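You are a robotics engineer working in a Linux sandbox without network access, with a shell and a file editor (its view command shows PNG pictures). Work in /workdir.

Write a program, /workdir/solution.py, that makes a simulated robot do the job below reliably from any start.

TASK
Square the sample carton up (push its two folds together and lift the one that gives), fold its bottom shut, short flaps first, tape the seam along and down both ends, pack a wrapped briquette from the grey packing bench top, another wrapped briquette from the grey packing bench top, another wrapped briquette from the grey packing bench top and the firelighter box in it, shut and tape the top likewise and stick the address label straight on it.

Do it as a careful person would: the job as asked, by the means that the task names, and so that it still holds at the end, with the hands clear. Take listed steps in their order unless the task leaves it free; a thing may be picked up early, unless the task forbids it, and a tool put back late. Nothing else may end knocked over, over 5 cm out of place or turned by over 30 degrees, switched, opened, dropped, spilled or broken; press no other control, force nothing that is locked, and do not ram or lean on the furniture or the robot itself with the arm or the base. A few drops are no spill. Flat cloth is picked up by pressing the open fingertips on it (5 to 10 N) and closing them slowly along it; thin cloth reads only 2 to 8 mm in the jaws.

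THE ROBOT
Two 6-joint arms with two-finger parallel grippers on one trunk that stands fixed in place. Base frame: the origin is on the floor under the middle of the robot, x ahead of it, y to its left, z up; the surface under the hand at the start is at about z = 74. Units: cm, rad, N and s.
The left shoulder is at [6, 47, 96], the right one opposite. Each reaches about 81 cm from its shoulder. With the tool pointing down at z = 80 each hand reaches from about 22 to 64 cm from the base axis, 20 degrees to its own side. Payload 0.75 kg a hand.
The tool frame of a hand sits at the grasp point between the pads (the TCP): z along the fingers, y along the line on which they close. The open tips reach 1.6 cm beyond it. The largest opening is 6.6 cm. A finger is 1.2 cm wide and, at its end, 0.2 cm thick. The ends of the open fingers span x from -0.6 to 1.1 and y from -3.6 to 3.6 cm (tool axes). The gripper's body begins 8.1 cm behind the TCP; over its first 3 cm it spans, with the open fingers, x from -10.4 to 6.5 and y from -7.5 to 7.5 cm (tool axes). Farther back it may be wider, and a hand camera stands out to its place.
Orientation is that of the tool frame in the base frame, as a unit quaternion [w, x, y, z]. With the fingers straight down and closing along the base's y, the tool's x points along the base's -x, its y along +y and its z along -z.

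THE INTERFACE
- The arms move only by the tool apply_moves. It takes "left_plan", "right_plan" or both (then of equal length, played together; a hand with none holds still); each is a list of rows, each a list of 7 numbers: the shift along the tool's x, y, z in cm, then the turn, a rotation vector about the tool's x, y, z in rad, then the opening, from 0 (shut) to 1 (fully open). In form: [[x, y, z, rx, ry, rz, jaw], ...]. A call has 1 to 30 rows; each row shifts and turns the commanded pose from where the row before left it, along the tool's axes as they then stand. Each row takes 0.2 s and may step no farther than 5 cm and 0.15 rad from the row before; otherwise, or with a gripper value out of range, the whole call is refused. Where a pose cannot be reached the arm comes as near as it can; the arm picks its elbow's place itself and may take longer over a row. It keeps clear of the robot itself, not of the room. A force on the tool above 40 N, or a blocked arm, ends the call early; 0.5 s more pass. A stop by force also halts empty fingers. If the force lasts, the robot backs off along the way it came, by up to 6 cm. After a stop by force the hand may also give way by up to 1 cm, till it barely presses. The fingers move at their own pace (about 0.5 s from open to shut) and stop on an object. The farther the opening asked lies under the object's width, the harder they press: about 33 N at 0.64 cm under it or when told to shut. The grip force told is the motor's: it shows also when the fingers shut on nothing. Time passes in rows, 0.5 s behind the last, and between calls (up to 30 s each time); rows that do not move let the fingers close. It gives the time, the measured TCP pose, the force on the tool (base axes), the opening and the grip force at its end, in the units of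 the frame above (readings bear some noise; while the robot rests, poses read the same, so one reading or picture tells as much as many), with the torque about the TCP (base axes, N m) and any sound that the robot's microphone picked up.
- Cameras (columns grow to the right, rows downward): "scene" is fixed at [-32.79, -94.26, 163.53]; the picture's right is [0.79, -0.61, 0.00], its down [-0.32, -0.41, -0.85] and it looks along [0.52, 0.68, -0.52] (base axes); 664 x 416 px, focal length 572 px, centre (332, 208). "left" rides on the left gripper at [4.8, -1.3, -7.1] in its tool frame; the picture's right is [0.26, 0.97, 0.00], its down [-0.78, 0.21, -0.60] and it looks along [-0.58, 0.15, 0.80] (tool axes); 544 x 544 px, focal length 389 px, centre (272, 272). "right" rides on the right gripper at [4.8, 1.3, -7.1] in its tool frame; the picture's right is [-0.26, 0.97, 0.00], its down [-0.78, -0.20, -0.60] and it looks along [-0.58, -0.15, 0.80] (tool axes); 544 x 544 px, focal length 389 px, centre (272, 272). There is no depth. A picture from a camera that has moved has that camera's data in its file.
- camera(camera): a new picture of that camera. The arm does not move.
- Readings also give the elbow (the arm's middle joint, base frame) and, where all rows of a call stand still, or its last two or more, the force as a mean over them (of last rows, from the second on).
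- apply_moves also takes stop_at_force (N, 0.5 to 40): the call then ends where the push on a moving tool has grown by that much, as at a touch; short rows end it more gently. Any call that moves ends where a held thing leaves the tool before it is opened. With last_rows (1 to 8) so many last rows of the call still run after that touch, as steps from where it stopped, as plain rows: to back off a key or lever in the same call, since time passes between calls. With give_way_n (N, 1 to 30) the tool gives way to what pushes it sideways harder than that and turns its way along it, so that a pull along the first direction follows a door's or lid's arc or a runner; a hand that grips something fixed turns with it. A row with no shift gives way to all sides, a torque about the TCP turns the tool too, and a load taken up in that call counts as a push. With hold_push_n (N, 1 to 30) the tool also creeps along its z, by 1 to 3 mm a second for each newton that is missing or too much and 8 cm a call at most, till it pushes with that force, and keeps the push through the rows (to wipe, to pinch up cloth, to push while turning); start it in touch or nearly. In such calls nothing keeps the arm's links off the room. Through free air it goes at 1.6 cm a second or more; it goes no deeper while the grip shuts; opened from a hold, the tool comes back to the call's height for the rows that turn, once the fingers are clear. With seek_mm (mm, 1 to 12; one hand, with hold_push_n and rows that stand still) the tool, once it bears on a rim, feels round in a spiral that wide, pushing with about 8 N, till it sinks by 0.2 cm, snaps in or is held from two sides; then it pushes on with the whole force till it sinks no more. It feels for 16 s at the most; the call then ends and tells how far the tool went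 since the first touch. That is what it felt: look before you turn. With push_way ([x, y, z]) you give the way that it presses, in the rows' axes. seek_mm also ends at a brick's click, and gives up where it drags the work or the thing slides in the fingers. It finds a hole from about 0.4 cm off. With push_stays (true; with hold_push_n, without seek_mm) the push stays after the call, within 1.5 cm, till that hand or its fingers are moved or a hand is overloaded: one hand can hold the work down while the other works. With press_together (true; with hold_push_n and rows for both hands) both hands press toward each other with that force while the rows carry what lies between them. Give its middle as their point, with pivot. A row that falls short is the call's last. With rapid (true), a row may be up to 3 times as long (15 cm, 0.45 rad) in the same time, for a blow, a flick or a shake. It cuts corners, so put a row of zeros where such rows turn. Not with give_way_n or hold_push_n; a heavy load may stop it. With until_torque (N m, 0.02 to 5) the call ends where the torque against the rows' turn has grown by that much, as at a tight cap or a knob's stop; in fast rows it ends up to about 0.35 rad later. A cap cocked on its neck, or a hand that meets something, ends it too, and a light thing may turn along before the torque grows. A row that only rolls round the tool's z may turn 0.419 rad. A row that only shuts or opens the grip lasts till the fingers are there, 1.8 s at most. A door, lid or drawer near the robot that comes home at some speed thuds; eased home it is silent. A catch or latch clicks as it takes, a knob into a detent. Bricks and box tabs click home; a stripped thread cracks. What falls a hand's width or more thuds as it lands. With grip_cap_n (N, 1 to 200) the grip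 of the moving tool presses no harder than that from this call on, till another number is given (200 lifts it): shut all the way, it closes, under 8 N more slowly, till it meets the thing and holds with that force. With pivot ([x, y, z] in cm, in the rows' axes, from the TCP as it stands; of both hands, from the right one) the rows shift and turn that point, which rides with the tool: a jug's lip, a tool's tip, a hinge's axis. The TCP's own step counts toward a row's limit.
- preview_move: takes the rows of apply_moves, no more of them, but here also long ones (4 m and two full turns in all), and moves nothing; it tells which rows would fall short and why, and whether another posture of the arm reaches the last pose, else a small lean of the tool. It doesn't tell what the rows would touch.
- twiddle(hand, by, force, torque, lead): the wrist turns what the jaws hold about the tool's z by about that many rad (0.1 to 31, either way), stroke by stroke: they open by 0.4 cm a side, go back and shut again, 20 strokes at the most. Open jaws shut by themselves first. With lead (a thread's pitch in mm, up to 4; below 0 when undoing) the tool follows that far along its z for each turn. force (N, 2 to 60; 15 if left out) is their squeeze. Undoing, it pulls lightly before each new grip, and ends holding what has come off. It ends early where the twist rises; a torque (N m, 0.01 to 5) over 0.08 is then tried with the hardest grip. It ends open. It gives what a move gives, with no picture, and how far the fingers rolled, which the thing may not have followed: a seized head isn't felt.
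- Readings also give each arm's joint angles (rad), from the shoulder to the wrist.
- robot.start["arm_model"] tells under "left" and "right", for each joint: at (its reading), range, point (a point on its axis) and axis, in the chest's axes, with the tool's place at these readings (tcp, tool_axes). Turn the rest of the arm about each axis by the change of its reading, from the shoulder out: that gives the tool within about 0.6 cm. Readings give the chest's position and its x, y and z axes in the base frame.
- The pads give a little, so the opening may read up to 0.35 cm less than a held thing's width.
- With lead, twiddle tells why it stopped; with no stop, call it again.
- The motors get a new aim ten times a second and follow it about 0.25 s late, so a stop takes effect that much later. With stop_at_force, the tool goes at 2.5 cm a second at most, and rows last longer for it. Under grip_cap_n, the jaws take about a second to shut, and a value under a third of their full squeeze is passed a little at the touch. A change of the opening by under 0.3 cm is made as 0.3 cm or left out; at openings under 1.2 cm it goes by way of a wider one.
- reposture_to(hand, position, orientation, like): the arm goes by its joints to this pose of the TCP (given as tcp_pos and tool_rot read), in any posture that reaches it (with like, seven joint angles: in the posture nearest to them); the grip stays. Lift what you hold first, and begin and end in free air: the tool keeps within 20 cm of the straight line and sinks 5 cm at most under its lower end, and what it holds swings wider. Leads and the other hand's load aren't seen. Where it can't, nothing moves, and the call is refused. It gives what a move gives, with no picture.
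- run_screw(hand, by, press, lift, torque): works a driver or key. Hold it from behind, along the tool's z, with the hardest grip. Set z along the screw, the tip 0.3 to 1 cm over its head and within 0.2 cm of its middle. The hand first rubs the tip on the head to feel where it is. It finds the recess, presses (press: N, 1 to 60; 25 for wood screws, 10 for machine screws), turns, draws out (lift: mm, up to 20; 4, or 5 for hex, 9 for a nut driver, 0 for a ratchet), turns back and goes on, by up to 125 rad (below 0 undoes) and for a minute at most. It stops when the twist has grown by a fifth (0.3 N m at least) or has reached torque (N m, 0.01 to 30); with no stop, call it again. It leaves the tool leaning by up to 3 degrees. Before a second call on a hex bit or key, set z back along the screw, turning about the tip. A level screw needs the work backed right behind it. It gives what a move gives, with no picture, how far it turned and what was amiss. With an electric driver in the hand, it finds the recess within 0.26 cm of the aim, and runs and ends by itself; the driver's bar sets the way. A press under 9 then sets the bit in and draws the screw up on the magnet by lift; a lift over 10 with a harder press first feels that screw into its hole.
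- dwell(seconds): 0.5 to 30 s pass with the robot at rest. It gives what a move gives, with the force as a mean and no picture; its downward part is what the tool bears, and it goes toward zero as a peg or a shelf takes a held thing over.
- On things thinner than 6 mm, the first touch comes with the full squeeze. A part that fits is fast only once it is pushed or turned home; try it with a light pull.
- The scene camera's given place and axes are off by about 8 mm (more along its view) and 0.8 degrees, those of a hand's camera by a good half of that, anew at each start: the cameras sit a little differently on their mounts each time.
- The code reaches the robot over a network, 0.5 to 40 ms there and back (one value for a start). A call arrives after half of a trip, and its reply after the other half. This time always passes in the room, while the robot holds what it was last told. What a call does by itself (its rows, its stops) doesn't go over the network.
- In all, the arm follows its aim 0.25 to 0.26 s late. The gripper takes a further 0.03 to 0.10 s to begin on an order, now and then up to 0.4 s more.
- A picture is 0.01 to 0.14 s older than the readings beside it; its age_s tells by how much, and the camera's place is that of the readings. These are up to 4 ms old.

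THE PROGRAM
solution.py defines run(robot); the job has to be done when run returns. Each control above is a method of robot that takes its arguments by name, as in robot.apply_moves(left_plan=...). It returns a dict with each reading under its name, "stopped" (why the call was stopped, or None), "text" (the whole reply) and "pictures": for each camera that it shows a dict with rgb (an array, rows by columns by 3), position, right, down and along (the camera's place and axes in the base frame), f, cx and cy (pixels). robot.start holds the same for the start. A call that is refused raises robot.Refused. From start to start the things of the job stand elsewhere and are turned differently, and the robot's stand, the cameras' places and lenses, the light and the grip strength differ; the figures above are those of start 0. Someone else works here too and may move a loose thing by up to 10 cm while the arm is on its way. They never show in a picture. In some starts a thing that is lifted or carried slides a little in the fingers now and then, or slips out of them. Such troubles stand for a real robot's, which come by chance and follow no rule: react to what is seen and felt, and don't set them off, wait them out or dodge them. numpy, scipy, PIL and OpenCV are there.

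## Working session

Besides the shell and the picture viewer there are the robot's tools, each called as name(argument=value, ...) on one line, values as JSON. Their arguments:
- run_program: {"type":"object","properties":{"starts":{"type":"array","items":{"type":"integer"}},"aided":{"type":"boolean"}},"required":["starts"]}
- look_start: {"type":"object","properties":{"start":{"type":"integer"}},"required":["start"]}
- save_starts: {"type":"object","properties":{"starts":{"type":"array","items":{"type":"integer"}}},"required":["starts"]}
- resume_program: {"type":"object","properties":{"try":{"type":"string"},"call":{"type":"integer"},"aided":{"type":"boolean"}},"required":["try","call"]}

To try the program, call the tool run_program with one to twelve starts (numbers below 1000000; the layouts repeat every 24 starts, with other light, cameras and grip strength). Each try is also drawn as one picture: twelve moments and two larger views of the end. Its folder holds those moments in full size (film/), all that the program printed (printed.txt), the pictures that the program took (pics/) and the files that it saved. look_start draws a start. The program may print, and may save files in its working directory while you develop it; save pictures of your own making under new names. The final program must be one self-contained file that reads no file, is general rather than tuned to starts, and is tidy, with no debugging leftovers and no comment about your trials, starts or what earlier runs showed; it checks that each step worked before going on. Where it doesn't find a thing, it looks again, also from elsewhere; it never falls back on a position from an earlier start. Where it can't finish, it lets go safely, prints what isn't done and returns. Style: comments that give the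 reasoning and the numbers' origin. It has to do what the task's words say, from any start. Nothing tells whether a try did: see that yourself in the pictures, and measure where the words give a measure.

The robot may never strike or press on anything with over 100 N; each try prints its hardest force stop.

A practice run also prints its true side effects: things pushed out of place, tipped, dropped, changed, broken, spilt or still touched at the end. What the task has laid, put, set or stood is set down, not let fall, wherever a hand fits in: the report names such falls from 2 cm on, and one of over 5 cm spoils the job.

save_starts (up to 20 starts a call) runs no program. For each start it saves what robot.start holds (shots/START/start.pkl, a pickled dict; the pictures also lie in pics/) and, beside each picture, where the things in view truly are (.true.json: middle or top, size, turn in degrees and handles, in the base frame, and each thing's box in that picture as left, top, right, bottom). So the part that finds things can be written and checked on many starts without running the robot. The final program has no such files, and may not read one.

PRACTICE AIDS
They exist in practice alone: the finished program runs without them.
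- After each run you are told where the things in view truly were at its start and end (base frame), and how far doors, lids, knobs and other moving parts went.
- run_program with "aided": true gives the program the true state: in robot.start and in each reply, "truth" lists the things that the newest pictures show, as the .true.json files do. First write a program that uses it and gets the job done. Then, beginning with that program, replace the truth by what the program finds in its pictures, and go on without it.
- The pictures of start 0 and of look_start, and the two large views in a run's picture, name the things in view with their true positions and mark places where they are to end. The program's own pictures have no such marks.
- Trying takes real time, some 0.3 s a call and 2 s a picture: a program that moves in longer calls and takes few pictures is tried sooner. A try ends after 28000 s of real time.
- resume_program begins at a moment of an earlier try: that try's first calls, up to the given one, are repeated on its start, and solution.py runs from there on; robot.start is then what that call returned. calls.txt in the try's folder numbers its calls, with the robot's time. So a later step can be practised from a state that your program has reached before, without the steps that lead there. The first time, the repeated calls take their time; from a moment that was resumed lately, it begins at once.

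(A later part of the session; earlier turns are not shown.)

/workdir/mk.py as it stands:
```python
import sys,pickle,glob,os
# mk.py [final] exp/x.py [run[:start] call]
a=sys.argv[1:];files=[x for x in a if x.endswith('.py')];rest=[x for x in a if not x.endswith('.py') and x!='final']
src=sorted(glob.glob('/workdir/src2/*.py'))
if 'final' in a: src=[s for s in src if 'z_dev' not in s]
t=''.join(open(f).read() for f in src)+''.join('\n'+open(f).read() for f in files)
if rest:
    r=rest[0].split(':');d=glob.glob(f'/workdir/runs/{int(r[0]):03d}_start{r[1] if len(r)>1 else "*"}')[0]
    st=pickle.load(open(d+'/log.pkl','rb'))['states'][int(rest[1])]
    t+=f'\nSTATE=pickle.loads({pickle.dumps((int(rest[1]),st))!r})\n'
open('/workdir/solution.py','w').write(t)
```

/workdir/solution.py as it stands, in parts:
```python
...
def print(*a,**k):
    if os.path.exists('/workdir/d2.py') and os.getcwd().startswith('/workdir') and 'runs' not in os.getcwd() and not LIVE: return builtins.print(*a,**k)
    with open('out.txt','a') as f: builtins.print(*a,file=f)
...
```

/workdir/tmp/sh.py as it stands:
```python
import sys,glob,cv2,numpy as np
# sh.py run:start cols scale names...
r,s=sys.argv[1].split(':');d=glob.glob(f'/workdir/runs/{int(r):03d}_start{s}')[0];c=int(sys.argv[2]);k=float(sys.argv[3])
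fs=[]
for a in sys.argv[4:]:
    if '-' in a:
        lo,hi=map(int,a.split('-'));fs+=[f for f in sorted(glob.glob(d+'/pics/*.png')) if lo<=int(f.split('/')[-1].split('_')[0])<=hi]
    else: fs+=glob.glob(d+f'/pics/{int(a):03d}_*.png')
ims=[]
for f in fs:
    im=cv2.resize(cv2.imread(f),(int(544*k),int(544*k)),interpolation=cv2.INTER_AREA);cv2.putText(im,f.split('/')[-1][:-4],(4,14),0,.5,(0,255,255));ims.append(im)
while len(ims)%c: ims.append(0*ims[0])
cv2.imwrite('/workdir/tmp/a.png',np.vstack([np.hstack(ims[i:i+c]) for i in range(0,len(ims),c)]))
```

```bash
cd /workdir && (./py sim.py 24 | tail -2 & ./py sim.py 31 | tail -2; wait); for f in src2/[a-j]*.py; do awk -v f=${f:5:1} 'length>100{print f":"NR": "$0}' $f; done; python3 mk.py final; python3 tmp/same.py | tail -1
```

```text
END 610 114.9
END hash 131380
END 629 134.7
END hash 234495
unused ['run']
```

run_program(starts=[226,227,228,229,230,231,232,233,237,243,247,248])

```text
start 226: the program ran to its end; ended at 1748 s after 743 calls; force stops 0; side effects: none; picture: runs/111_start226/film.png
truly, at the start (base frame, cm): wrapped briquette middle [27.0, -18.9, 75.9], turned 2.0 degrees; sample carton inside top [30.0, 21.5, 81.8], turned -90.0 degrees; wrapped briquette middle [36.7, -29.3, 75.9], turned 75.0 degrees; wrapped briquette middle [27.0, -11.5, 75.9], turned 0.0 degrees; firelighter box middle [49.4, -29.5, 75.5], turned -29.0 degrees; address label middle [44.5, -14.5, 81.5], turned -90.0 degrees; label feeder middle [47.1, -14.5, 77.7], turned -90.0 degrees; sample carton back wall middle [34.5, 6.5, 75.1], turned to 178.0 degrees (shut 90.0, open 0.0); sample carton back bottom flap middle [25.6, 6.5, 75.1], turned to 0.0 degrees (shut 90.0, open 0.0); sample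 carton left wall middle [34.5, 25.0, 74.8], turned to 2.0 degrees (shut 90.0, open 0.0); sample carton right wall middle [34.5, 3.0, 74.4], turned to 2.0 degrees (shut 90.0, open 0.0); sample carton front bottom flap middle [25.6, 21.5, 74.2], turned to 0.0 degrees (shut 90.0, open 0.0); sample carton back top flap middle [43.4, 6.5, 75.1], turned to 0.0 degrees (shut 90.0, open 0.0); sample carton left bottom flap middle [26.0, 25.0, 74.8], turned to 0.0 degrees (shut 90.0, open 0.0); sample carton front top flap middle [43.4, 21.5, 74.2], turned to 0.0 degrees (shut 90.0, open 0.0); sample carton left top flap middle [43.0, 25.0, 74.8], turned to 0.0 degrees (shut 90.0, open 0.0)
truly, at the end (base frame, cm): sample carton middle [42.6, 17.5, 79.2], turned -116.0 degrees; address label middle [33.1, 22.0, 84.5], turned -26.0 degrees; sample carton left top flap middle [39.0, 27.4, 83.9], turned to 89.9 degrees (shut 90.0, open 0.0); sample carton back top flap middle [32.2, 22.5, 84.3], turned to 90.0 degrees (shut 90.0, open 0.0); sample carton left wall middle [40.6, 30.9, 79.2], turned to 89.4 degrees (shut 90.0, open 0.0); sample carton front top flap middle [39.2, 19.2, 84.3], turned to 90.2 degrees (shut 90.0, open 0.0); red tape gun middle [36.3, 47.1, 76.9], turned 9.0 degrees; sample carton back wall middle [28.8, 24.2, 79.2], turned to 90.6 degrees (shut 90.0, open 0.0); sample carton right top flap middle [32.4, 14.2, 83.9], turned to 89.9 degrees (shut 90.0, open 0.0); grate middle [39.0, -58.2, 74.8], turned 0.0 degrees; narrow clay tile middle [51.9, -60.5, 79.0], turned -90.0 degrees; sample carton right wall middle [30.7, 10.8, 79.2], turned to 89.4 degrees (shut 90.0, open 0.0); narrow clay tile middle [55.3, -60.5, 79.0], turned -90.0 degrees;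 label feeder middle [47.1, -14.5, 77.7], turned -90.0 degrees
truly, parts that move: sample carton back wall turns from 90 (shut) to 0 (open) degrees: 178 at the start, 45 to 178 on the way, 90.6 at the end; sample carton back bottom flap turns from 90 (shut) to 0 (open) degrees: 0 at the start, -1 to 90.6 on the way, 90 at the end; sample carton left wall turns from 90 (shut) to 0 (open) degrees: 2 at the start, 2 to 135 on the way, 89.4 at the end; sample carton right wall turns from 90 (shut) to 0 (open) degrees: 2 at the start, 2 to 135 on the way, 89.4 at the end; sample carton front bottom flap turns from 90 (shut) to 0 (open) degrees: 0 at the start, -1.1 to 90.5 on the way, 90 at the end; sample carton back top flap turns from 90 (shut) to 0 (open) degrees: 0 at the start, -2.1 to 90.3 on the way, 90 at the end; sample carton left bottom flap turns from 90 (shut) to 0 (open) degrees: 0 at the start, 0 to 172 on the way, 89.7 at the end; sample carton front top flap turns from 90 (shut) to 0 (open) degrees: 0 at the start, -77.8 to 90.3 on the way, 90.2 at the end
The carton is packed, taped and labelled.

start 227: the simulator could not run this start; take another

start 228: the program ran to its end; ended at 1935 s after 827 calls; force stops 0; side effects: none; picture: runs/111_start228/film.png
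truly, at the start (base frame, cm): wrapped briquette middle [28.6, -13.0, 75.9], turned -9.0 degrees; sample carton inside top [38.0, 28.6, 81.8], turned -127.0 degrees; wrapped briquette middle [25.6, -3.2, 75.9], turned 18.0 degrees; wrapped briquette middle [29.3, -25.1, 75.9], turned -16.0 degrees; firelighter box middle [49.8, -21.2, 75.5], turned -63.0 degrees; address label middle [42.5, -7.9, 81.5], turned -74.0 degrees; sample carton left wall middle [43.7, 28.7, 74.8], turned to 2.0 degrees (shut 90.0, open 0.0); sample carton left bottom flap middle [36.9, 33.8, 74.8], turned to 0.0 degrees (shut 90.0, open 0.0); sample carton left top flap middle [50.5, 23.6, 74.8], turned to 0.0 degrees (shut 90.0, open 0.0); sample carton front bottom flap middle [34.5, 31.2, 74.2], turned to 0.0 degrees (shut 90.0, open 0.0); sample carton front top flap middle [48.7, 20.6, 74.2], turned to 0.0 degrees (shut 90.0, open 0.0); label feeder middle [45.0, -7.2, 77.7], turned -74.0 degrees; sample carton back wall middle [32.6, 13.9, 75.1], turned to 178.0 degrees (shut 90.0, open 0.0); sample carton back bottom flap middle [25.5, 19.2, 75.1], turned to 0.0 degrees (shut 90.0, open 0.0); sample carton back top flap middle [39.7, 8.6, 75.1], turned to 0.0 degrees (shut 90.0, open 0.0); red tape gun middle [39.8, 51.5, 76.9], turned 22.0 degrees
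truly, at the end (base frame, cm): address label middle [33.8, 21.6, 84.5], turned -27.0 degrees; sample carton left top flap middle [40.0, 27.2, 83.9], turned to 89.9 degrees (shut 90.0, open 0.0); sample carton back top flap middle [33.1, 22.2, 84.3], turned to 90.1 degrees (shut 90.0, open 0.0); sample carton left wall middle [41.7, 30.6, 79.2], turned to 88.7 degrees (shut 90.0, open 0.0); sample carton front top flap middle [40.2, 19.0, 84.3], turned to 90.2 degrees (shut 90.0, open 0.0); sample carton back wall middle [29.7, 24.0, 79.2], turned to 91.3 degrees (shut 90.0, open 0.0); red tape gun middle [40.0, 51.6, 76.9], turned 22.0 degrees; sample carton right top flap middle [33.3, 14.1, 83.9], turned to 89.9 degrees (shut 90.0, open 0.0); grate middle [39.0, -53.2, 74.8], turned 0.0 degrees; narrow clay tile middle [51.9, -55.5, 79.0], turned -90.0 degrees; narrow clay tile middle [55.3, -55.5, 79.0], turned -90.0 degrees; sample carton right wall middle [31.6, 10.7, 79.2], turned to 88.7 degrees (shut 90.0, open 0.0); wide clay tile middle [58.7, -55.5, 79.0], turned -90.0 degrees
truly, parts that move: sample carton left wall turns from 90 (shut) to 0 (open) degrees: 2 at the start, 2 to 135 on the way, 88.7 at the end; sample carton left bottom flap turns from 90 (shut) to 0 (open) degrees: 0 at the start, 0 to 172 on the way, 89.7 at the end; sample carton left top flap turns from 90 (shut) to 0 (open) degrees: 0 at the start, 0 to 139.2 on the way, 89.9 at the end; sample carton front bottom flap turns from 90 (shut) to 0 (open) degrees: 0 at the start, -0.2 to 90.5 on the way, 90 at the end; sample carton front top flap turns from 90 (shut) to 0 (open) degrees: 0 at the start, -78.1 to 90.3 on the way, 90.2 at the end; sample carton back wall turns from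 90 (shut) to 0 (open) degrees: 178 at the start, 45 to 178 on the way, 91.3 at the end; sample carton back bottom flap turns from 90 (shut) to 0 (open) degrees: 0 at the start, 0 to 90.5 on the way, 90 at the end; sample carton back top flap turns from 90 (shut) to 0 (open) degrees: 0 at the start, -2.1 to 90.3 on the way, 90.1 at the end
The carton is packed, taped and labelled.

start 229: the program ran to its end; ended at 1732 s after 748 calls; force stops 0; side effects: none; picture: runs/111_start229/film.png
truly, at the start (base frame, cm): wrapped briquette middle [27.0, -21.3, 75.9], turned 4.0 degrees; sample carton inside top [30.0, 26.5, 81.8], turned -90.0 degrees; wrapped briquette middle [27.0, -6.5, 75.9], turned 0.0 degrees; wrapped briquette middle [27.0, -13.9, 75.9], turned 2.0 degrees; firelighter box middle [40.5, -23.5, 75.5], turned -35.0 degrees; address label middle [44.5, -9.5, 81.5], turned -90.0 degrees; label feeder middle [47.1, -9.5, 77.7], turned -90.0 degrees; sample carton left wall middle [34.5, 30.0, 74.8], turned to 2.0 degrees (shut 90.0, open 0.0); sample carton back wall middle [34.5, 11.5, 75.1], turned to 178.0 degrees (shut 90.0, open 0.0); sample carton left top flap middle [43.0, 30.0, 74.8], turned to 0.0 degrees (shut 90.0, open 0.0); sample carton front top flap middle [43.4, 26.5, 74.2], turned to 0.0 degrees (shut 90.0, open 0.0); sample carton left bottom flap middle [26.0, 30.0, 74.8], turned to 0.0 degrees (shut 90.0, open 0.0); sample carton front bottom flap middle [25.6, 26.5, 74.2], turned to 0.0 degrees (shut 90.0, open 0.0); sample carton back top flap middle [43.4, 11.5, 75.1], turned to 0.0 degrees (shut 90.0, open 0.0); sample carton back bottom flap middle [25.6, 11.5, 75.1], turned to 0.0 degrees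 (shut 90.0, open 0.0); sample carton right wall middle [34.5, 8.0, 74.4], turned to 2.0 degrees (shut 90.0, open 0.0)
truly, at the end (base frame, cm): sample carton middle [43.3, 17.4, 79.2], turned -115.0 degrees; address label middle [33.8, 21.4, 84.5], turned -25.0 degrees; sample carton back top flap middle [32.8, 22.1, 84.3], turned to 90.1 degrees (shut 90.0, open 0.0); sample carton front top flap middle [39.8, 19.0, 84.3], turned to 90.2 degrees (shut 90.0, open 0.0); sample carton back wall middle [29.3, 23.7, 79.2], turned to 90.4 degrees (shut 90.0, open 0.0); red tape gun middle [36.3, 51.9, 76.9], turned 10.0 degrees; sample carton right top flap middle [33.2, 13.9, 83.9], turned to 89.9 degrees (shut 90.0, open 0.0); grate middle [39.0, -53.2, 74.8], turned 0.0 degrees; narrow clay tile middle [51.9, -55.5, 79.0], turned -90.0 degrees; narrow clay tile middle [55.3, -55.5, 79.0], turned -90.0 degrees; sample carton right wall middle [31.6, 10.4, 79.2], turned to 89.6 degrees (shut 90.0, open 0.0); wide clay tile middle [58.7, -55.5, 79.0], turned -90.0 degrees
truly, parts that move: sample carton left wall turns from 90 (shut) to 0 (open) degrees: 2 at the start, 2 to 135 on the way, 89.6 at the end; sample carton back wall turns from 90 (shut) to 0 (open) degrees: 178 at the start, 45 to 178 on the way, 90.4 at the end; sample carton left top flap turns from 90 (shut) to 0 (open) degrees: 0 at the start, 0 to 135.8 on the way, 89.9 at the end; sample carton front top flap turns from 90 (shut) to 0 (open) degrees: 0 at the start, -76.8 to 90.3 on the way, 90.2 at the end; sample carton left bottom flap turns from 90 (shut) to 0 (open) degrees: 0 at the start, 0 to 172 on the way, 89.7 at the end; sample carton front bottom flap turns from 90 (shut) to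 0 (open) degrees: 0 at the start, -1.5 to 90.6 on the way, 90 at the end; sample carton back top flap turns from 90 (shut) to 0 (open) degrees: 0 at the start, -2.1 to 90.3 on the way, 90.1 at the end; sample carton back bottom flap turns from 90 (shut) to 0 (open) degrees: 0 at the start, -1.5 to 90.6 on the way, 90 at the end
Trying to stick the label on: the controller broke the call off; the robot may have moved.
The carton is packed, taped and labelled.

start 230: the program ran to its end; ended at 1818 s after 788 calls; force stops 0; side effects: none; picture: runs/111_start230/film.png
truly, at the start (base frame, cm): wrapped briquette middle [27.0, -6.5, 75.9], turned 0.0 degrees; sample carton inside top [30.0, 26.5, 81.8], turned -90.0 degrees; wrapped briquette middle [27.0, -13.9, 75.9], turned 2.0 degrees; wrapped briquette middle [27.0, -21.3, 75.9], turned 4.0 degrees; firelighter box middle [48.0, -29.2, 75.5], turned -64.0 degrees; address label middle [44.5, -9.5, 81.5], turned -90.0 degrees; sample carton back wall middle [34.5, 11.5, 75.1], turned to 178.0 degrees (shut 90.0, open 0.0); sample carton back bottom flap middle [25.6, 11.5, 75.1], turned to 0.0 degrees (shut 90.0, open 0.0); sample carton right wall middle [34.5, 8.0, 74.4], turned to 2.0 degrees (shut 90.0, open 0.0); sample carton right bottom flap middle [26.0, 8.0, 74.4], turned to -0.0 degrees (shut 90.0, open 0.0); sample carton back top flap middle [43.4, 11.5, 75.1], turned to 0.0 degrees (shut 90.0, open 0.0); sample carton front bottom flap middle [25.6, 26.5, 74.2], turned to 0.0 degrees (shut 90.0, open 0.0); sample carton right top flap middle [43.0, 8.0, 74.4], turned to -0.0 degrees (shut 90.0, open 0.0); sample carton left wall middle [34.5, 30.0, 74.8], turned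 to 2.0 degrees (shut 90.0, open 0.0); sample carton left bottom flap middle [26.0, 30.0, 74.8], turned to 0.0 degrees (shut 90.0, open 0.0); label feeder middle [47.1, -9.5, 77.7], turned -90.0 degrees
truly, at the end (base frame, cm): address label middle [34.0, 22.2, 84.5], turned -25.0 degrees; sample carton left top flap middle [40.2, 27.3, 83.9], turned to 89.9 degrees (shut 90.0, open 0.0); sample carton back top flap middle [33.5, 22.3, 84.3], turned to 90.0 degrees (shut 90.0, open 0.0); sample carton left wall middle [41.8, 30.8, 79.2], turned to 89.3 degrees (shut 90.0, open 0.0); sample carton front top flap middle [40.6, 19.1, 84.3], turned to 90.2 degrees (shut 90.0, open 0.0); sample carton back wall middle [30.1, 23.9, 79.2], turned to 90.7 degrees (shut 90.0, open 0.0); red tape gun middle [37.2, 52.2, 76.9], turned 15.0 degrees; sample carton right top flap middle [33.9, 14.0, 83.9], turned to 89.9 degrees (shut 90.0, open 0.0); grate middle [39.0, -53.2, 74.8], turned 0.0 degrees; narrow clay tile middle [51.9, -55.5, 79.0], turned -90.0 degrees; narrow clay tile middle [55.3, -55.5, 79.0], turned -90.0 degrees; wide clay tile middle [58.7, -55.5, 79.0], turned -90.0 degrees
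truly, parts that move: sample carton back wall turns from 90 (shut) to 0 (open) degrees: 178 at the start, 45 to 178 on the way, 90.7 at the end; sample carton back bottom flap turns from 90 (shut) to 0 (open) degrees: 0 at the start, -1.5 to 90.5 on the way, 90 at the end; sample carton right wall turns from 90 (shut) to 0 (open) degrees: 2 at the start, 2 to 135 on the way, 89.3 at the end; sample carton right bottom flap turns from 90 (shut) to 0 (open) degrees: -0 at the start, -0 to 172 on the way, 89.7 at the end; sample carton back top flap turns from 90 (shut) to 0 (open) degrees: 0 at the start, -2.2 to 90.3 on the way, 90 at the end; sample carton front bottom flap turns from 90 (shut) to 0 (open) degrees: 0 at the start, -1.5 to 90.5 on the way, 90 at the end; sample carton right top flap turns from 90 (shut) to 0 (open) degrees: -0 at the start, -0 to 137.7 on the way, 89.9 at the end; sample carton left wall turns from 90 (shut) to 0 (open) degrees: 2 at the start, 2 to 135 on the way, 89.3 at the end
Trying to pack the firelighter box: stopped in row 8 (right hand): the held thing left the tool; the commanded pose is now the measured one.
Trying to stick the label on: the controller broke the call off; the robot may have moved.
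The carton is packed, taped and labelled.

start 231: the program ran to its end; ended at 1788 s after 749 calls; force stops 0; side effects: none; picture: runs/111_start231/film.png
truly, at the start (base frame, cm): wrapped briquette middle [36.4, -0.7, 75.9], turned 89.0 degrees; sample carton inside top [30.0, 36.5, 81.8], turned -90.0 degrees; wrapped briquette middle [27.0, -3.9, 75.9], turned 2.0 degrees; wrapped briquette middle [33.4, -11.8, 75.9], turned 172.0 degrees; firelighter box middle [47.0, -18.7, 75.5], turned 122.0 degrees; address label middle [44.5, 0.5, 81.5], turned -90.0 degrees; label feeder middle [47.1, 0.5, 77.7], turned -90.0 degrees; sample carton right wall middle [34.5, 18.0, 74.4], turned to 2.0 degrees (shut 90.0, open 0.0); sample carton right top flap middle [43.0, 18.0, 74.4], turned to -0.0 degrees (shut 90.0, open 0.0); sample carton back wall middle [34.5, 21.5, 75.1], turned to 178.0 degrees (shut 90.0, open 0.0); sample carton back top flap middle [43.4, 21.5, 75.1], turned to 0.0 degrees (shut 90.0, open 0.0); sample carton back bottom flap middle [25.6, 21.5, 75.1], turned to 0.0 degrees (shut 90.0, open 0.0); sample carton left wall middle [34.5, 40.0, 74.8], turned to 2.0 degrees (shut 90.0, open 0.0); sample carton front bottom flap middle [25.6, 36.5, 74.2], turned to 0.0 degrees (shut 90.0, open 0.0); sample carton left bottom flap middle [26.0, 40.0, 74.8], turned to 0.0 degrees (shut 90.0, open 0.0); sample carton front top flap middle [43.4, 36.5, 74.2], turned to 0.0 degrees (shut 90.0, open 0.0)
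truly, at the end (base frame, cm): address label middle [37.2, 22.7, 84.5], turned -20.0 degrees; sample carton back top flap middle [30.9, 25.1, 84.3], turned to 89.8 degrees (shut 90.0, open 0.0); sample carton front top flap middle [38.3, 22.7, 84.3], turned to 90.3 degrees (shut 90.0, open 0.0); sample carton left wall middle [38.3, 34.5, 79.2], turned to 89.1 degrees (shut 90.0, open 0.0); sample carton back wall middle [27.3, 26.4, 79.2], turned to 90.9 degrees (shut 90.0, open 0.0); sample carton right top flap middle [32.1, 17.0, 83.9], turned to 90.0 degrees (shut 90.0, open 0.0); grate middle [39.0, -43.2, 74.8], turned 0.0 degrees; narrow clay tile middle [51.9, -45.5, 79.0], turned -90.0 degrees; narrow clay tile middle [55.3, -45.5, 79.0], turned -90.0 degrees; ash pan middle [39.7, -58.0, 75.8], turned -90.0 degrees; wide clay tile middle [58.7, -45.5, 79.0], turned -90.0 degrees; sample carton right wall middle [30.9, 13.4, 79.2], turned to 89.1 degrees (shut 90.0, open 0.0); red tape gun middle [36.7, 61.8, 76.9], turned 9.0 degrees; slotted block middle [57.0, -45.5, 75.3], turned -90.0 degrees; wide clay tile middle [62.1, -45.5, 79.0], turned -90.0 degrees
truly, parts that move: sample carton right wall turns from 90 (shut) to 0 (open) degrees: 2 at the start, 2 to 135 on the way, 89.1 at the end; sample carton right top flap turns from 90 (shut) to 0 (open) degrees: -0 at the start, -0 to 138.9 on the way, 90 at the end; sample carton back wall turns from 90 (shut) to 0 (open) degrees: 178 at the start, 45 to 178 on the way, 90.9 at the end; sample carton back top flap turns from 90 (shut) to 0 (open) degrees: 0 at the start, -1.7 to 90.3 on the way, 89.8 at the end; sample carton back bottom flap turns from 90 (shut) to 0 (open) degrees: 0 at the start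, 0 to 90.5 on the way, 90 at the end; sample carton left wall turns from 90 (shut) to 0 (open) degrees: 2 at the start, 2 to 135 on the way, 89.1 at the end; sample carton front bottom flap turns from 90 (shut) to 0 (open) degrees: 0 at the start, 0 to 90.5 on the way, 89.9 at the end; sample carton left bottom flap turns from 90 (shut) to 0 (open) degrees: 0 at the start, 0 to 172 on the way, 89.7 at the end
The carton is packed, taped and labelled.

start 232: the program ran to its end; ended at 1547 s after 931 calls; force stops 0; side effects: none; picture: runs/111_start232/film.png
truly, at the start (base frame, cm): wrapped briquette middle [28.4, -19.0, 75.9], turned 4.0 degrees; sample carton inside top [34.0, 32.7, 81.8], turned -93.0 degrees; wrapped briquette middle [30.9, -7.5, 75.9], turned 29.0 degrees; wrapped briquette middle [27.3, 0.9, 75.9], turned 0.0 degrees; firelighter box middle [50.9, -24.2, 75.5], turned -6.0 degrees; address label middle [48.4, -1.9, 81.5], turned -75.0 degrees; sample carton left top flap middle [47.1, 35.5, 74.8], turned to 0.0 degrees (shut 90.0, open 0.0); sample carton left wall middle [38.7, 36.0, 74.8], turned to 2.0 degrees (shut 90.0, open 0.0); sample carton front top flap middle [47.3, 31.9, 74.2], turned to 0.0 degrees (shut 90.0, open 0.0); label feeder middle [50.9, -1.2, 77.7], turned -75.0 degrees; sample carton left bottom flap middle [30.2, 36.5, 74.8], turned to 0.0 degrees (shut 90.0, open 0.0); sample carton back top flap middle [46.4, 17.0, 75.1], turned to 0.0 degrees (shut 90.0, open 0.0); sample carton front bottom flap middle [29.6, 33.0, 74.2], turned to 0.0 degrees (shut 90.0, open 0.0); sample carton back wall middle [37.6, 17.5, 75.1], turned to 178.0 degrees (shut 90.0, open 0.0); sample carton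 right wall middle [37.4, 14.0, 74.4], turned to 2.0 degrees (shut 90.0, open 0.0); sample carton right top flap middle [45.8, 13.5, 74.4], turned to -0.0 degrees (shut 90.0, open 0.0)
truly, at the end (base frame, cm): sample carton middle [26.6, 23.6, 86.6], turned -110.0 degrees; wrapped briquette middle [39.9, -14.4, 75.9], turned -30.0 degrees; sample carton inside top [33.9, 21.0, 91.1], turned -110.0 degrees; wrapped briquette middle [30.9, -7.5, 75.9], turned 29.0 degrees; firelighter box middle [50.9, -24.2, 75.5], turned -6.0 degrees; address label middle [48.4, -1.9, 81.5], turned -75.0 degrees; wrapped briquette middle [28.4, -19.0, 75.9], turned 4.0 degrees; sample carton front bottom flap middle [30.2, 22.3, 91.7], turned to 90.6 degrees (shut 90.0, open 0.0); sample carton back bottom flap middle [37.4, 19.4, 91.7], turned to 90.6 degrees (shut 90.0, open 0.0); red tape gun middle [43.2, 41.1, 82.7], turned 90.0 degrees; sample carton right bottom flap middle [31.4, 13.9, 90.9], turned to 96.9 degrees (shut 90.0, open 0.0); sample carton back wall middle [41.0, 18.1, 86.6], turned to 91.3 degrees (shut 90.0, open 0.0); sample carton front top flap middle [26.7, 23.6, 77.8], turned to 0.7 degrees (shut 90.0, open 0.0); grate middle [39.0, -48.2, 74.8], turned 0.0 degrees; sample carton right wall middle [30.0, 10.3, 86.6], turned to 88.7 degrees (shut 90.0, open 0.0); narrow clay tile middle [51.9, -50.5, 79.0], turned -90.0 degrees
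truly, parts that move: sample carton left top flap turns from 90 (shut) to 0 (open) degrees: 0 at the start, 0 to 0 on the way, 0 at the end; sample carton left wall turns from 90 (shut) to 0 (open) degrees: 2 at the start, 2 to 135 on the way, 88.7 at the end; sample carton front top flap turns from 90 (shut) to 0 (open) degrees: 0 at the start, -1 to 4.9 on the way, 0.7 at the end; sample carton left bottom flap turns from 90 (shut) to 0 (open) degrees: 0 at the start, 0 to 172 on the way, 97.4 at the end; sample carton back top flap turns from 90 (shut) to 0 (open) degrees: 0 at the start, -1.8 to 2.5 on the way, 1.1 at the end; sample carton front bottom flap turns from 90 (shut) to 0 (open) degrees: 0 at the start, -1 to 90.6 on the way, 90.6 at the end; sample carton back wall turns from 90 (shut) to 0 (open) degrees: 178 at the start, 45 to 178 on the way, 91.3 at the end; sample carton right wall turns from 90 (shut) to 0 (open) degrees: 2 at the start, 2 to 135 on the way, 88.7 at the end
Trying to tack the bottom shut: stopped in row 7 (left hand): the held thing left the tool; the commanded pose is now the measured one.
Trying to tack the bottom shut: the tape gun is not to be seen.
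Trying to tack the bottom shut: the tape gun is not to be seen.
Trying to tack the bottom shut: the tape gun is not to be seen.
Trying to tack the bottom shut: the tape gun is not to be seen.
Trying to put the tape gun back: the tape gun is not to be seen.
Trying to put the tape gun back: the tape gun is not to be seen.
Trying to put the tape gun back: the tape gun is not to be seen.
Trying to put the tape gun back: the tape gun is not to be seen.
Trying to put the tape gun back: the tape gun is not to be seen.
Not done: tack the bottom shut; tape the bottom; turn the carton over and open its top; pack the first briquette; pack the second briquette; pack the third briquette; pack the firelighter box; fold the top's short flaps; fold the top's long flaps; tack the top shut; tape the top; stick the label on; have it straight; put the tape gun back.

start 233: the simulator could not run this start; take another

start 237: the program ran to its end; ended at 1834 s after 792 calls; force stops 0; side effects: none; picture: runs/111_start237/film.png
truly, at the start (base frame, cm): wrapped briquette middle [34.2, 14.8, 75.9], turned 20.0 degrees; sample carton inside top [33.8, 45.1, 81.8], turned -95.0 degrees; wrapped briquette middle [39.9, 5.9, 75.9], turned -11.0 degrees; wrapped briquette middle [40.5, -13.9, 75.9], turned -13.0 degrees; firelighter box middle [48.7, -3.4, 75.5], turned -15.0 degrees; address label middle [57.1, 12.7, 81.5], turned -100.0 degrees; ash pan middle [49.8, -48.0, 75.8], turned -90.0 degrees; stove frame middle [60.3, -66.0, 81.5], turned -90.0 degrees; grate middle [49.0, -33.2, 74.8], turned 0.0 degrees; sample carton left bottom flap middle [30.0, 48.9, 74.8], turned to 0.0 degrees (shut 90.0, open 0.0); sample carton front bottom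 flap middle [29.4, 45.4, 74.2], turned to 0.0 degrees (shut 90.0, open 0.0); sample carton left wall middle [38.5, 48.2, 74.8], turned to 2.0 degrees (shut 90.0, open 0.0); sample carton back bottom flap middle [28.2, 30.5, 75.1], turned to 0.0 degrees (shut 90.0, open 0.0); sample carton back wall middle [37.1, 29.8, 75.1], turned to 178.0 degrees (shut 90.0, open 0.0); narrow clay tile middle [61.9, -35.5, 79.0], turned -90.0 degrees; sample carton left top flap middle [47.0, 47.6, 74.8], turned to 0.0 degrees (shut 90.0, open 0.0)
truly, at the end (base frame, cm): sample carton middle [44.2, 23.4, 79.2], turned -115.0 degrees; address label middle [34.6, 27.2, 84.5], turned 155.0 degrees; sample carton back top flap middle [33.6, 28.1, 84.3], turned to 90.0 degrees (shut 90.0, open 0.0); sample carton right wall middle [32.4, 16.4, 79.2], turned to 89.0 degrees (shut 90.0, open 0.0); grate middle [49.0, -33.2, 74.8], turned 0.0 degrees; ash pan middle [49.8, -48.0, 75.8], turned -90.0 degrees; narrow clay tile middle [61.9, -35.5, 79.0], turned -90.0 degrees
truly, parts that move: sample carton left bottom flap turns from 90 (shut) to 0 (open) degrees: 0 at the start, 0 to 172 on the way, 89.7 at the end; sample carton front bottom flap turns from 90 (shut) to 0 (open) degrees: 0 at the start, 0 to 90.6 on the way, 90 at the end; sample carton left wall turns from 90 (shut) to 0 (open) degrees: 2 at the start, 2 to 135 on the way, 89 at the end; sample carton back bottom flap turns from 90 (shut) to 0 (open) degrees: 0 at the start, 0 to 90.6 on the way, 90 at the end; sample carton back wall turns from 90 (shut) to 0 (open) degrees: 178 at the start, 45 to 178 on the way, 91 at the end; sample carton left top flap turns from 90 (shut) to 0 (open) degrees: 0 at the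 start, 0 to 138.5 on the way, 89.9 at the end; sample carton front top flap turns from 90 (shut) to 0 (open) degrees: 0 at the start, -77.6 to 90.3 on the way, 90.2 at the end; sample carton back top flap turns from 90 (shut) to 0 (open) degrees: 0 at the start, -1.3 to 90.3 on the way, 90 at the end
Trying to fold the bottom's long flaps: a long flap has not folded.
Trying to pack the firelighter box: stopped in row 1 (left hand): the held thing left the tool; the commanded pose is now the measured one.
Trying to tack the top shut: stopped in row 23 (left hand): the held thing left the tool; the commanded pose is now the measured one.
The carton is packed, taped and labelled.

start 243: the program ran to its end; ended at 1744 s after 746 calls; force stops 0; side effects: none; picture: runs/111_start243/film.png
truly, at the start (base frame, cm): sample carton middle [38.9, 30.5, 74.2], turned -78.0 degrees; wrapped briquette middle [29.9, -13.8, 75.9], turned -15.0 degrees; sample carton inside top [34.6, 29.6, 81.8], turned -78.0 degrees; wrapped briquette middle [27.6, -25.0, 75.9], turned -136.0 degrees; wrapped briquette middle [26.5, -3.2, 75.9], turned -23.0 degrees; firelighter box middle [40.0, -24.5, 75.5], turned -141.0 degrees; address label middle [47.0, -10.4, 81.5], turned -53.0 degrees; sample carton back wall middle [42.2, 15.9, 75.1], turned to 178.0 degrees (shut 90.0, open 0.0); sample carton back bottom flap middle [33.5, 14.0, 75.1], turned to 0.0 degrees (shut 90.0, open 0.0); sample carton right bottom flap middle [34.6, 10.6, 74.4], turned to -0.0 degrees (shut 90.0, open 0.0); sample carton right wall middle [42.9, 12.4, 74.4], turned to 2.0 degrees (shut 90.0, open 0.0); sample carton back top flap middle [50.8, 17.8, 75.1], turned to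 0.0 degrees (shut 90.0, open 0.0); sample carton front bottom flap middle [30.3, 28.6, 74.2], turned to 0.0 degrees (shut 90.0, open 0.0); label feeder middle [49.1, -8.8, 77.7], turned -53.0 degrees; sample carton left bottom flap middle [29.9, 32.1, 74.8], turned to 0.0 degrees (shut 90.0, open 0.0); sample carton left wall middle [38.2, 34.0, 74.8], turned to 2.0 degrees (shut 90.0, open 0.0)
truly, at the end (base frame, cm): address label middle [33.6, 22.0, 84.5], turned -28.0 degrees; sample carton left top flap middle [39.9, 27.4, 83.9], turned to 89.9 degrees (shut 90.0, open 0.0); sample carton back top flap middle [33.0, 22.6, 84.3], turned to 90.0 degrees (shut 90.0, open 0.0); sample carton left wall middle [41.6, 30.8, 79.2], turned to 89.4 degrees (shut 90.0, open 0.0); sample carton front top flap middle [39.9, 19.1, 84.3], turned to 90.2 degrees (shut 90.0, open 0.0); sample carton back wall middle [29.6, 24.3, 79.2], turned to 90.6 degrees (shut 90.0, open 0.0); sample carton right top flap middle [33.0, 14.3, 83.9], turned to 89.9 degrees (shut 90.0, open 0.0); red tape gun middle [38.4, 53.2, 76.9], turned 15.0 degrees; grate middle [39.0, -53.2, 74.8], turned 0.0 degrees; narrow clay tile middle [51.9, -55.5, 79.0], turned -90.0 degrees; narrow clay tile middle [55.3, -55.5, 79.0], turned -90.0 degrees; wide clay tile middle [58.7, -55.5, 79.0], turned -90.0 degrees
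truly, parts that move: sample carton back wall turns from 90 (shut) to 0 (open) degrees: 178 at the start, 45 to 178 on the way, 90.6 at the end; sample carton back bottom flap turns from 90 (shut) to 0 (open) degrees: 0 at the start, -1.5 to 90.7 on the way, 90.2 at the end; sample carton right bottom flap turns from 90 (shut) to 0 (open) degrees: -0 at the start, -0 to 172 on the way, 89.7 at the end; sample carton right wall turns from 90 (shut) to 0 (open) degrees: 2 at the start, 2 to 135 on the way, 89.4 at the end; sample carton back top flap turns from 90 (shut) to 0 (open) degrees: 0 at the start, -1.8 to 90.3 on the way, 90 at the end; sample carton front bottom flap turns from 90 (shut) to 0 (open) degrees: 0 at the start, -1.5 to 90.5 on the way, 90 at the end; sample carton left bottom flap turns from 90 (shut) to 0 (open) degrees: 0 at the start, 0 to 172 on the way, 89.7 at the end; sample carton left wall turns from 90 (shut) to 0 (open) degrees: 2 at the start, 2 to 135 on the way, 89.4 at the end
The carton is packed, taped and labelled.

start 247: the simulator could not run this start; take another

start 248: the program ran to its end; ended at 2488 s after 1160 calls; force stops 1, the hardest at 40 N; side effects: none; picture: runs/111_start248/film.png
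truly, at the start (base frame, cm): wrapped briquette middle [27.1, -3.6, 75.9], turned -11.0 degrees; sample carton inside top [38.2, 26.5, 81.8], turned -90.0 degrees; wrapped briquette middle [32.7, -31.5, 75.9], turned -8.0 degrees; wrapped briquette middle [30.0, -14.3, 75.9], turned 30.0 degrees; firelighter box middle [38.2, -23.3, 75.5], turned 3.0 degrees; address label middle [42.7, -9.0, 81.5], turned -108.0 degrees; label feeder middle [45.1, -9.8, 77.7], turned -108.0 degrees; sample carton back bottom flap middle [33.9, 11.5, 75.1], turned to 0.0 degrees (shut 90.0, open 0.0); sample carton front bottom flap middle [33.8, 26.4, 74.2], turned to 0.0 degrees (shut 90.0, open 0.0); sample carton right bottom flap middle [34.3, 7.9, 74.4], turned to -0.0 degrees (shut 90.0, open 0.0); sample carton left bottom flap middle [34.2, 30.0, 74.8], turned to 0.0 degrees (shut 90.0, open 0.0); sample carton back wall middle [42.7, 11.5, 75.1], turned to 178.0 degrees (shut 90.0, open 0.0); sample carton right wall middle [42.8, 7.9, 74.4], turned to 2.0 degrees (shut 90.0, open 0.0); sample carton left wall middle [42.7, 30.0, 74.8], turned to 2.0 degrees (shut 90.0, open 0.0); sample carton back top flap middle [51.6, 11.5, 75.1], turned to 0.0 degrees (shut 90.0, open 0.0); sample carton front top flap middle [51.6, 26.5, 74.2], turned to 0.0 degrees (shut 90.0, open 0.0)
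truly, at the end (base frame, cm): sample carton middle [43.4, 17.0, 79.2], turned -117.0 degrees; address label middle [33.8, 22.1, 84.5], turned -27.0 degrees; sample carton back top flap middle [33.0, 22.1, 84.3], turned to 90.1 degrees (shut 90.0, open 0.0); sample carton left wall middle [41.5, 30.4, 79.2], turned to 89.6 degrees (shut 90.0, open 0.0); sample carton front top flap middle [40.0, 18.7, 84.3], turned to 90.2 degrees (shut 90.0, open 0.0); sample carton back wall middle [29.6, 23.8, 79.2], turned to 90.4 degrees (shut 90.0, open 0.0); red tape gun middle [36.4, 50.3, 76.9], turned 18.0 degrees; sample carton right top flap middle [33.2, 13.8, 83.9], turned to 89.9 degrees (shut 90.0, open 0.0); grate middle [39.0, -53.2, 74.8], turned 0.0 degrees; narrow clay tile middle [51.9, -55.5, 79.0], turned -90.0 degrees; narrow clay tile middle [55.3, -55.5, 79.0], turned -90.0 degrees; sample carton right wall middle [31.5, 10.4, 79.2], turned to 89.6 degrees (shut 90.0, open 0.0); wide clay tile middle [58.7, -55.5, 79.0], turned -90.0 degrees
truly, parts that move: sample carton back bottom flap turns from 90 (shut) to 0 (open) degrees: 0 at the start, -1.4 to 90.6 on the way, 90 at the end; sample carton front bottom flap turns from 90 (shut) to 0 (open) degrees: 0 at the start, -1.5 to 90.6 on the way, 90 at the end; sample carton right bottom flap turns from 90 (shut) to 0 (open) degrees: -0 at the start, -0 to 172 on the way, 89.7 at the end; sample carton left bottom flap turns from 90 (shut) to 0 (open) degrees: 0 at the start, 0 to 172 on the way, 89.7 at the end; sample carton back wall turns from 90 (shut) to 0 (open) degrees: 178 at the start, 45 to 178 on the way, 90.4 at the end; sample carton right wall turns from 90 (shut) to 0 (open) degrees: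 2 at the start, 2 to 135 on the way, 89.6 at the end; sample carton left wall turns from 90 (shut) to 0 (open) degrees: 2 at the start, 2 to 135 on the way, 89.6 at the end; sample carton back top flap turns from 90 (shut) to 0 (open) degrees: 0 at the start, -2.4 to 90.3 on the way, 90.1 at the end
Trying to tape the bottom: stopped in row 10 (left hand): the held thing left the tool; the commanded pose is now the measured one.
Trying to put the tape gun back: stopped in row 29 (left hand): the force on the tool passed its limit at 40 N (the readings are from after the stop); the commanded pose is now the measured one.
Trying to put the tape gun back: the tape gun is not in the hand.
Trying to put the tape gun back: there is no room to grasp the tape gun.
Trying to put the tape gun back: stopped in row 12 (left hand): the held thing left the tool; the commanded pose is now the measured one.
The carton is packed, taped and labelled.
```

```bash
cd /workdir; cp solution.py tmp/final_111.py; cp -r src2 tmp/src2_111; cat > tmp/cl.py <<'E'
import sys
r,s=sys.argv[1].split(':');a,b=map(int,sys.argv[2].split('-'))
L=open(f'/workdir/runs/{r}_start{s}/calls.txt').read().split('\n');o=''
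for l in L[a-1:b]:
    if not l: break
    n,t,_,k=l.split()[:4]
    if k!='dwell': o+=f'{n}{k[0]}{float(t):.0f} '
print(o)
E
python3 tmp/cl.py 111:232 200-310; ls runs/111_start232/pics | grep png | sed 's/.png//' | sed -n 45,75p | tr '\n' ' '; python3 tmp/sh.py 111:232 4 .6 275-350
```

```text
200a440 201a441 202a442 203a442 204a443 205a444 206a445 207a446 208a447 209a448 210a449 212a477 213a478 214a482 216c483 217a488 219c489 220a491 222c492 223a493 225c494 226a498 228c499 229a505 231c506 232a508 233a509 234a516 235a518 236a525 237a526 238a527 239a529 241c530 242a532 243a536 244a538 245a544 246a548 247a554 248a558 249a559 250a560 251a562 252a563 253a564 254a565 255a566 256a567 257a568 258a570 259r571 260r572 261a573 262a574 263a576 265c577 266a584 267a585 269c586 270a589 272c590 273a592 275c593 276a598 278c599 279a602 281c603 282a610 284c611 285a613 287c614 288a619 290c620 291a622 293c623 294a629 295a633 297c634 298a637 300c638 301a643 303c644 304a647 306c648 307a651 309c652 310a654 
257_left 260_right 263_left 266_left 270_left 280_right 306_right 310_left 313_left 317_left 320_left 323_left 326_left 329_left 332_left 335_left 340_left 343_left 346_left 349_left 352_left 355_left 358_left 363_right 366_right 369_right 372_left 375_left 378_left 382_right 385_right 
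```

View /workdir/tmp/a.png

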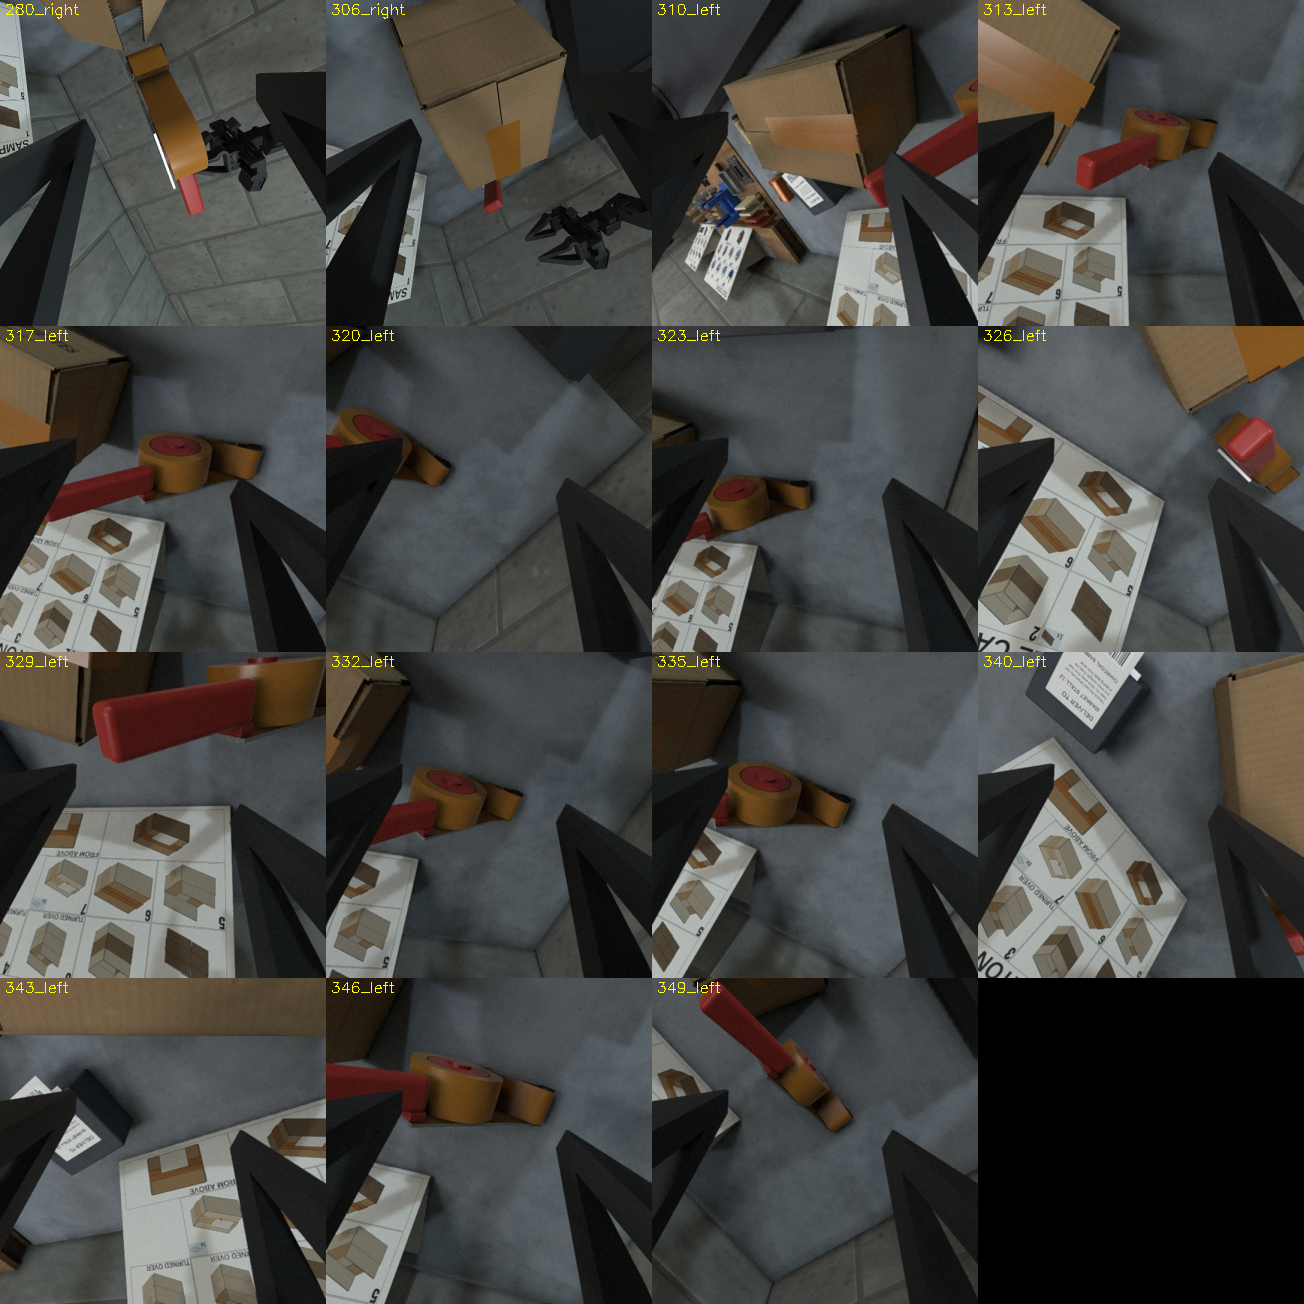

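```bash
cd /workdir && python3 tmp/cl.py 111:248 280-720; cat > tmp/red.py <<'E'
# left pictures that show much of the gun's red
import sys,glob,cv2,numpy as np
r,s=sys.argv[1].split(':');a,b=map(int,sys.argv[2].split('-'));c=int(sys.argv[3]);k=float(sys.argv[4]);ims=[]
for f in sorted(glob.glob(f'runs/{r}_start{s}/pics/*left.png'),key=lambda f:int(f.split('/')[-1].split('_')[0])):
    n=int(f.split('/')[-1].split('_')[0])
    if not a<=n<=b: continue
    im=cv2.imread(f);B,G,R=np.log(im+6.).transpose(2,0,1)
    if ((R-G>.7)&(G-B<.3)).sum()<500: continue
    im=cv2.resize(im,None,fx=k,fy=k,interpolation=cv2.INTER_AREA);cv2.putText(im,str(n),(4,14),0,.45,(0,255,255));ims.append(im)
while len(ims)%c: ims.append(0*ims[0])
cv2.imwrite('/workdir/tmp/a.png',np.vstack([np.hstack(ims[i:i+c]) for i in range(0,len(ims),c)]))
E
python3 tmp/red.py 111:248 320-780 10 .28
```

```text
280c626 281a631 283c632 284a634 286c635 287a643 288a645 289a646 290a653 291a657 292a659 293a661 294a663 296c664 297a666 299c667 300a671 302c672 303a678 305c679 306a682 307a683 308a690 309a692 310a695 311a701 312a705 313a706 314a711 316c712 317a714 318a717 319a719 320a726 321a732 322a738 323a741 324a742 325a748 326a750 327a756 328a758 329a765 330a768 331a769 332a770 333a773 334a774 335a775 336a776 337a777 338a778 339a784 340a786 341a789 342a796 343r797 344r798 345a804 346a811 347a812 348a814 349a820 350a822 351a828 352a830 353r830 354r831 355a833 356a834 357a840 359c840 360a843 362c844 363a852 364a854 365a855 366a857 367a859 368a860 369a866 371c867 372a869 374c870 375a875 376a877 377a879 378a880 379a882 380a884 381a887 383c888 384a890 386c891 387a896 388a898 389a899 390a901 391a903 392a905 393a908 395c909 396a911 398c912 399a917 400a919 401a920 402a922 403a923 404a925 405a928 407c929 408a931 410c932 411a937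 412a939 413a941 414a942 415a945 416a946 417a949 419c950 420a952 422c953 423a959 424a960 425a962 426a964 427a966 428a968 429a970 431c971 432a973 434c974 435a976 437c977 438a983 439a984 440a986 441a988 442a989 443a991 444a994 446c995 447a997 449c998 450a1004 451a1005 452a1007 453a1008 454a1010 455a1012 456a1015 458c1016 459a1018 461c1019 462a1025 463a1026 464a1028 465a1030 466a1031 467a1033 468a1036 470c1037 471a1039 473c1040 474a1046 475a1047 476a1049 477a1050 478a1052 479a1054 480a1057 482c1058 483a1060 485c1061 486a1066 487a1068 488a1070 489a1071 490a1073 491a1075 492a1078 494c1079 495a1081 497c1082 498a1088 499a1089 500a1091 501a1092 502a1094 503a1096 504a1099 506c1100 507r1101 508r1102 509a1104 511c1105 512a1106 514c1107 515a1113 516a1115 517a1116 518a1118 519a1120 520a1122 521a1124 523c1125 524a1127 526c1128 527a1134 528a1136 529a1137 530a1139 531a1140 532a1142 533a1145 535c1146 536a1148 538c1149 539a1154 540a1156 541a1158 542a1160 543a1161 544a1163 545a1166 547c1167 548a1169 550c1170 551a1175 552a1177 553a1178 554a1180 555a1182 556a1184 557a1186 559c1187 560a1190 562c1190 563a1196 564a1198 565a1199 566a1201 567a1202 568a1204 569a1207 571c1208 572a1210 574c1211 575a1217 576a1219 577a1220 578a1222 579a1223 580a1225 581a1228 583c1229 584a1231 586c1232 587a1234 589c1235 590a1240 591a1242 592a1244 593a1245 594a1247 595a1249 596a1252 598c1253 599a1255 601c1256 602a1262 603a1263 604a1265 605a1267 606a1269 607a1271 608a1274 610c1275 611a1277 613c1278 614a1283 615a1285 616a1286 617a1288 618a1291 619a1292 620a1295 622c1296 623a1298 625c1299 626a1305 627a1306 628a1308 629a1310 630a1311 631a1313 632a1316 634c1317 635a1319 637c1320 638a1325 639a1327 640a1329 641a1330 642a1332 643a1334 644a1336 646c1337 647a1340 649c1340 650a1346 651a1348 652a1349 653a1351 654a1353 655a1355 656a1358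 658c1359 659a1361 661c1362 662a1364 663r1364 664a1365 665a1367 666a1370 667a1371 668a1377 669a1382 670a1385 671r1386 672r1386 673a1388 674a1389 675a1394 677c1395 678a1397 680c1398 681a1402 683c1403 684a1405 686c1406 687a1411 689c1412 690a1414 691a1416 692a1422 693a1424 694a1431 695a1433 696a1435 697a1436 698a1442 700c1442 701a1445 703c1446 704a1449 706c1450 707a1452 709c1453 710a1455 712c1456 713a1458 715c1458 716a1460 718c1461 719r1462 720r1463 
```

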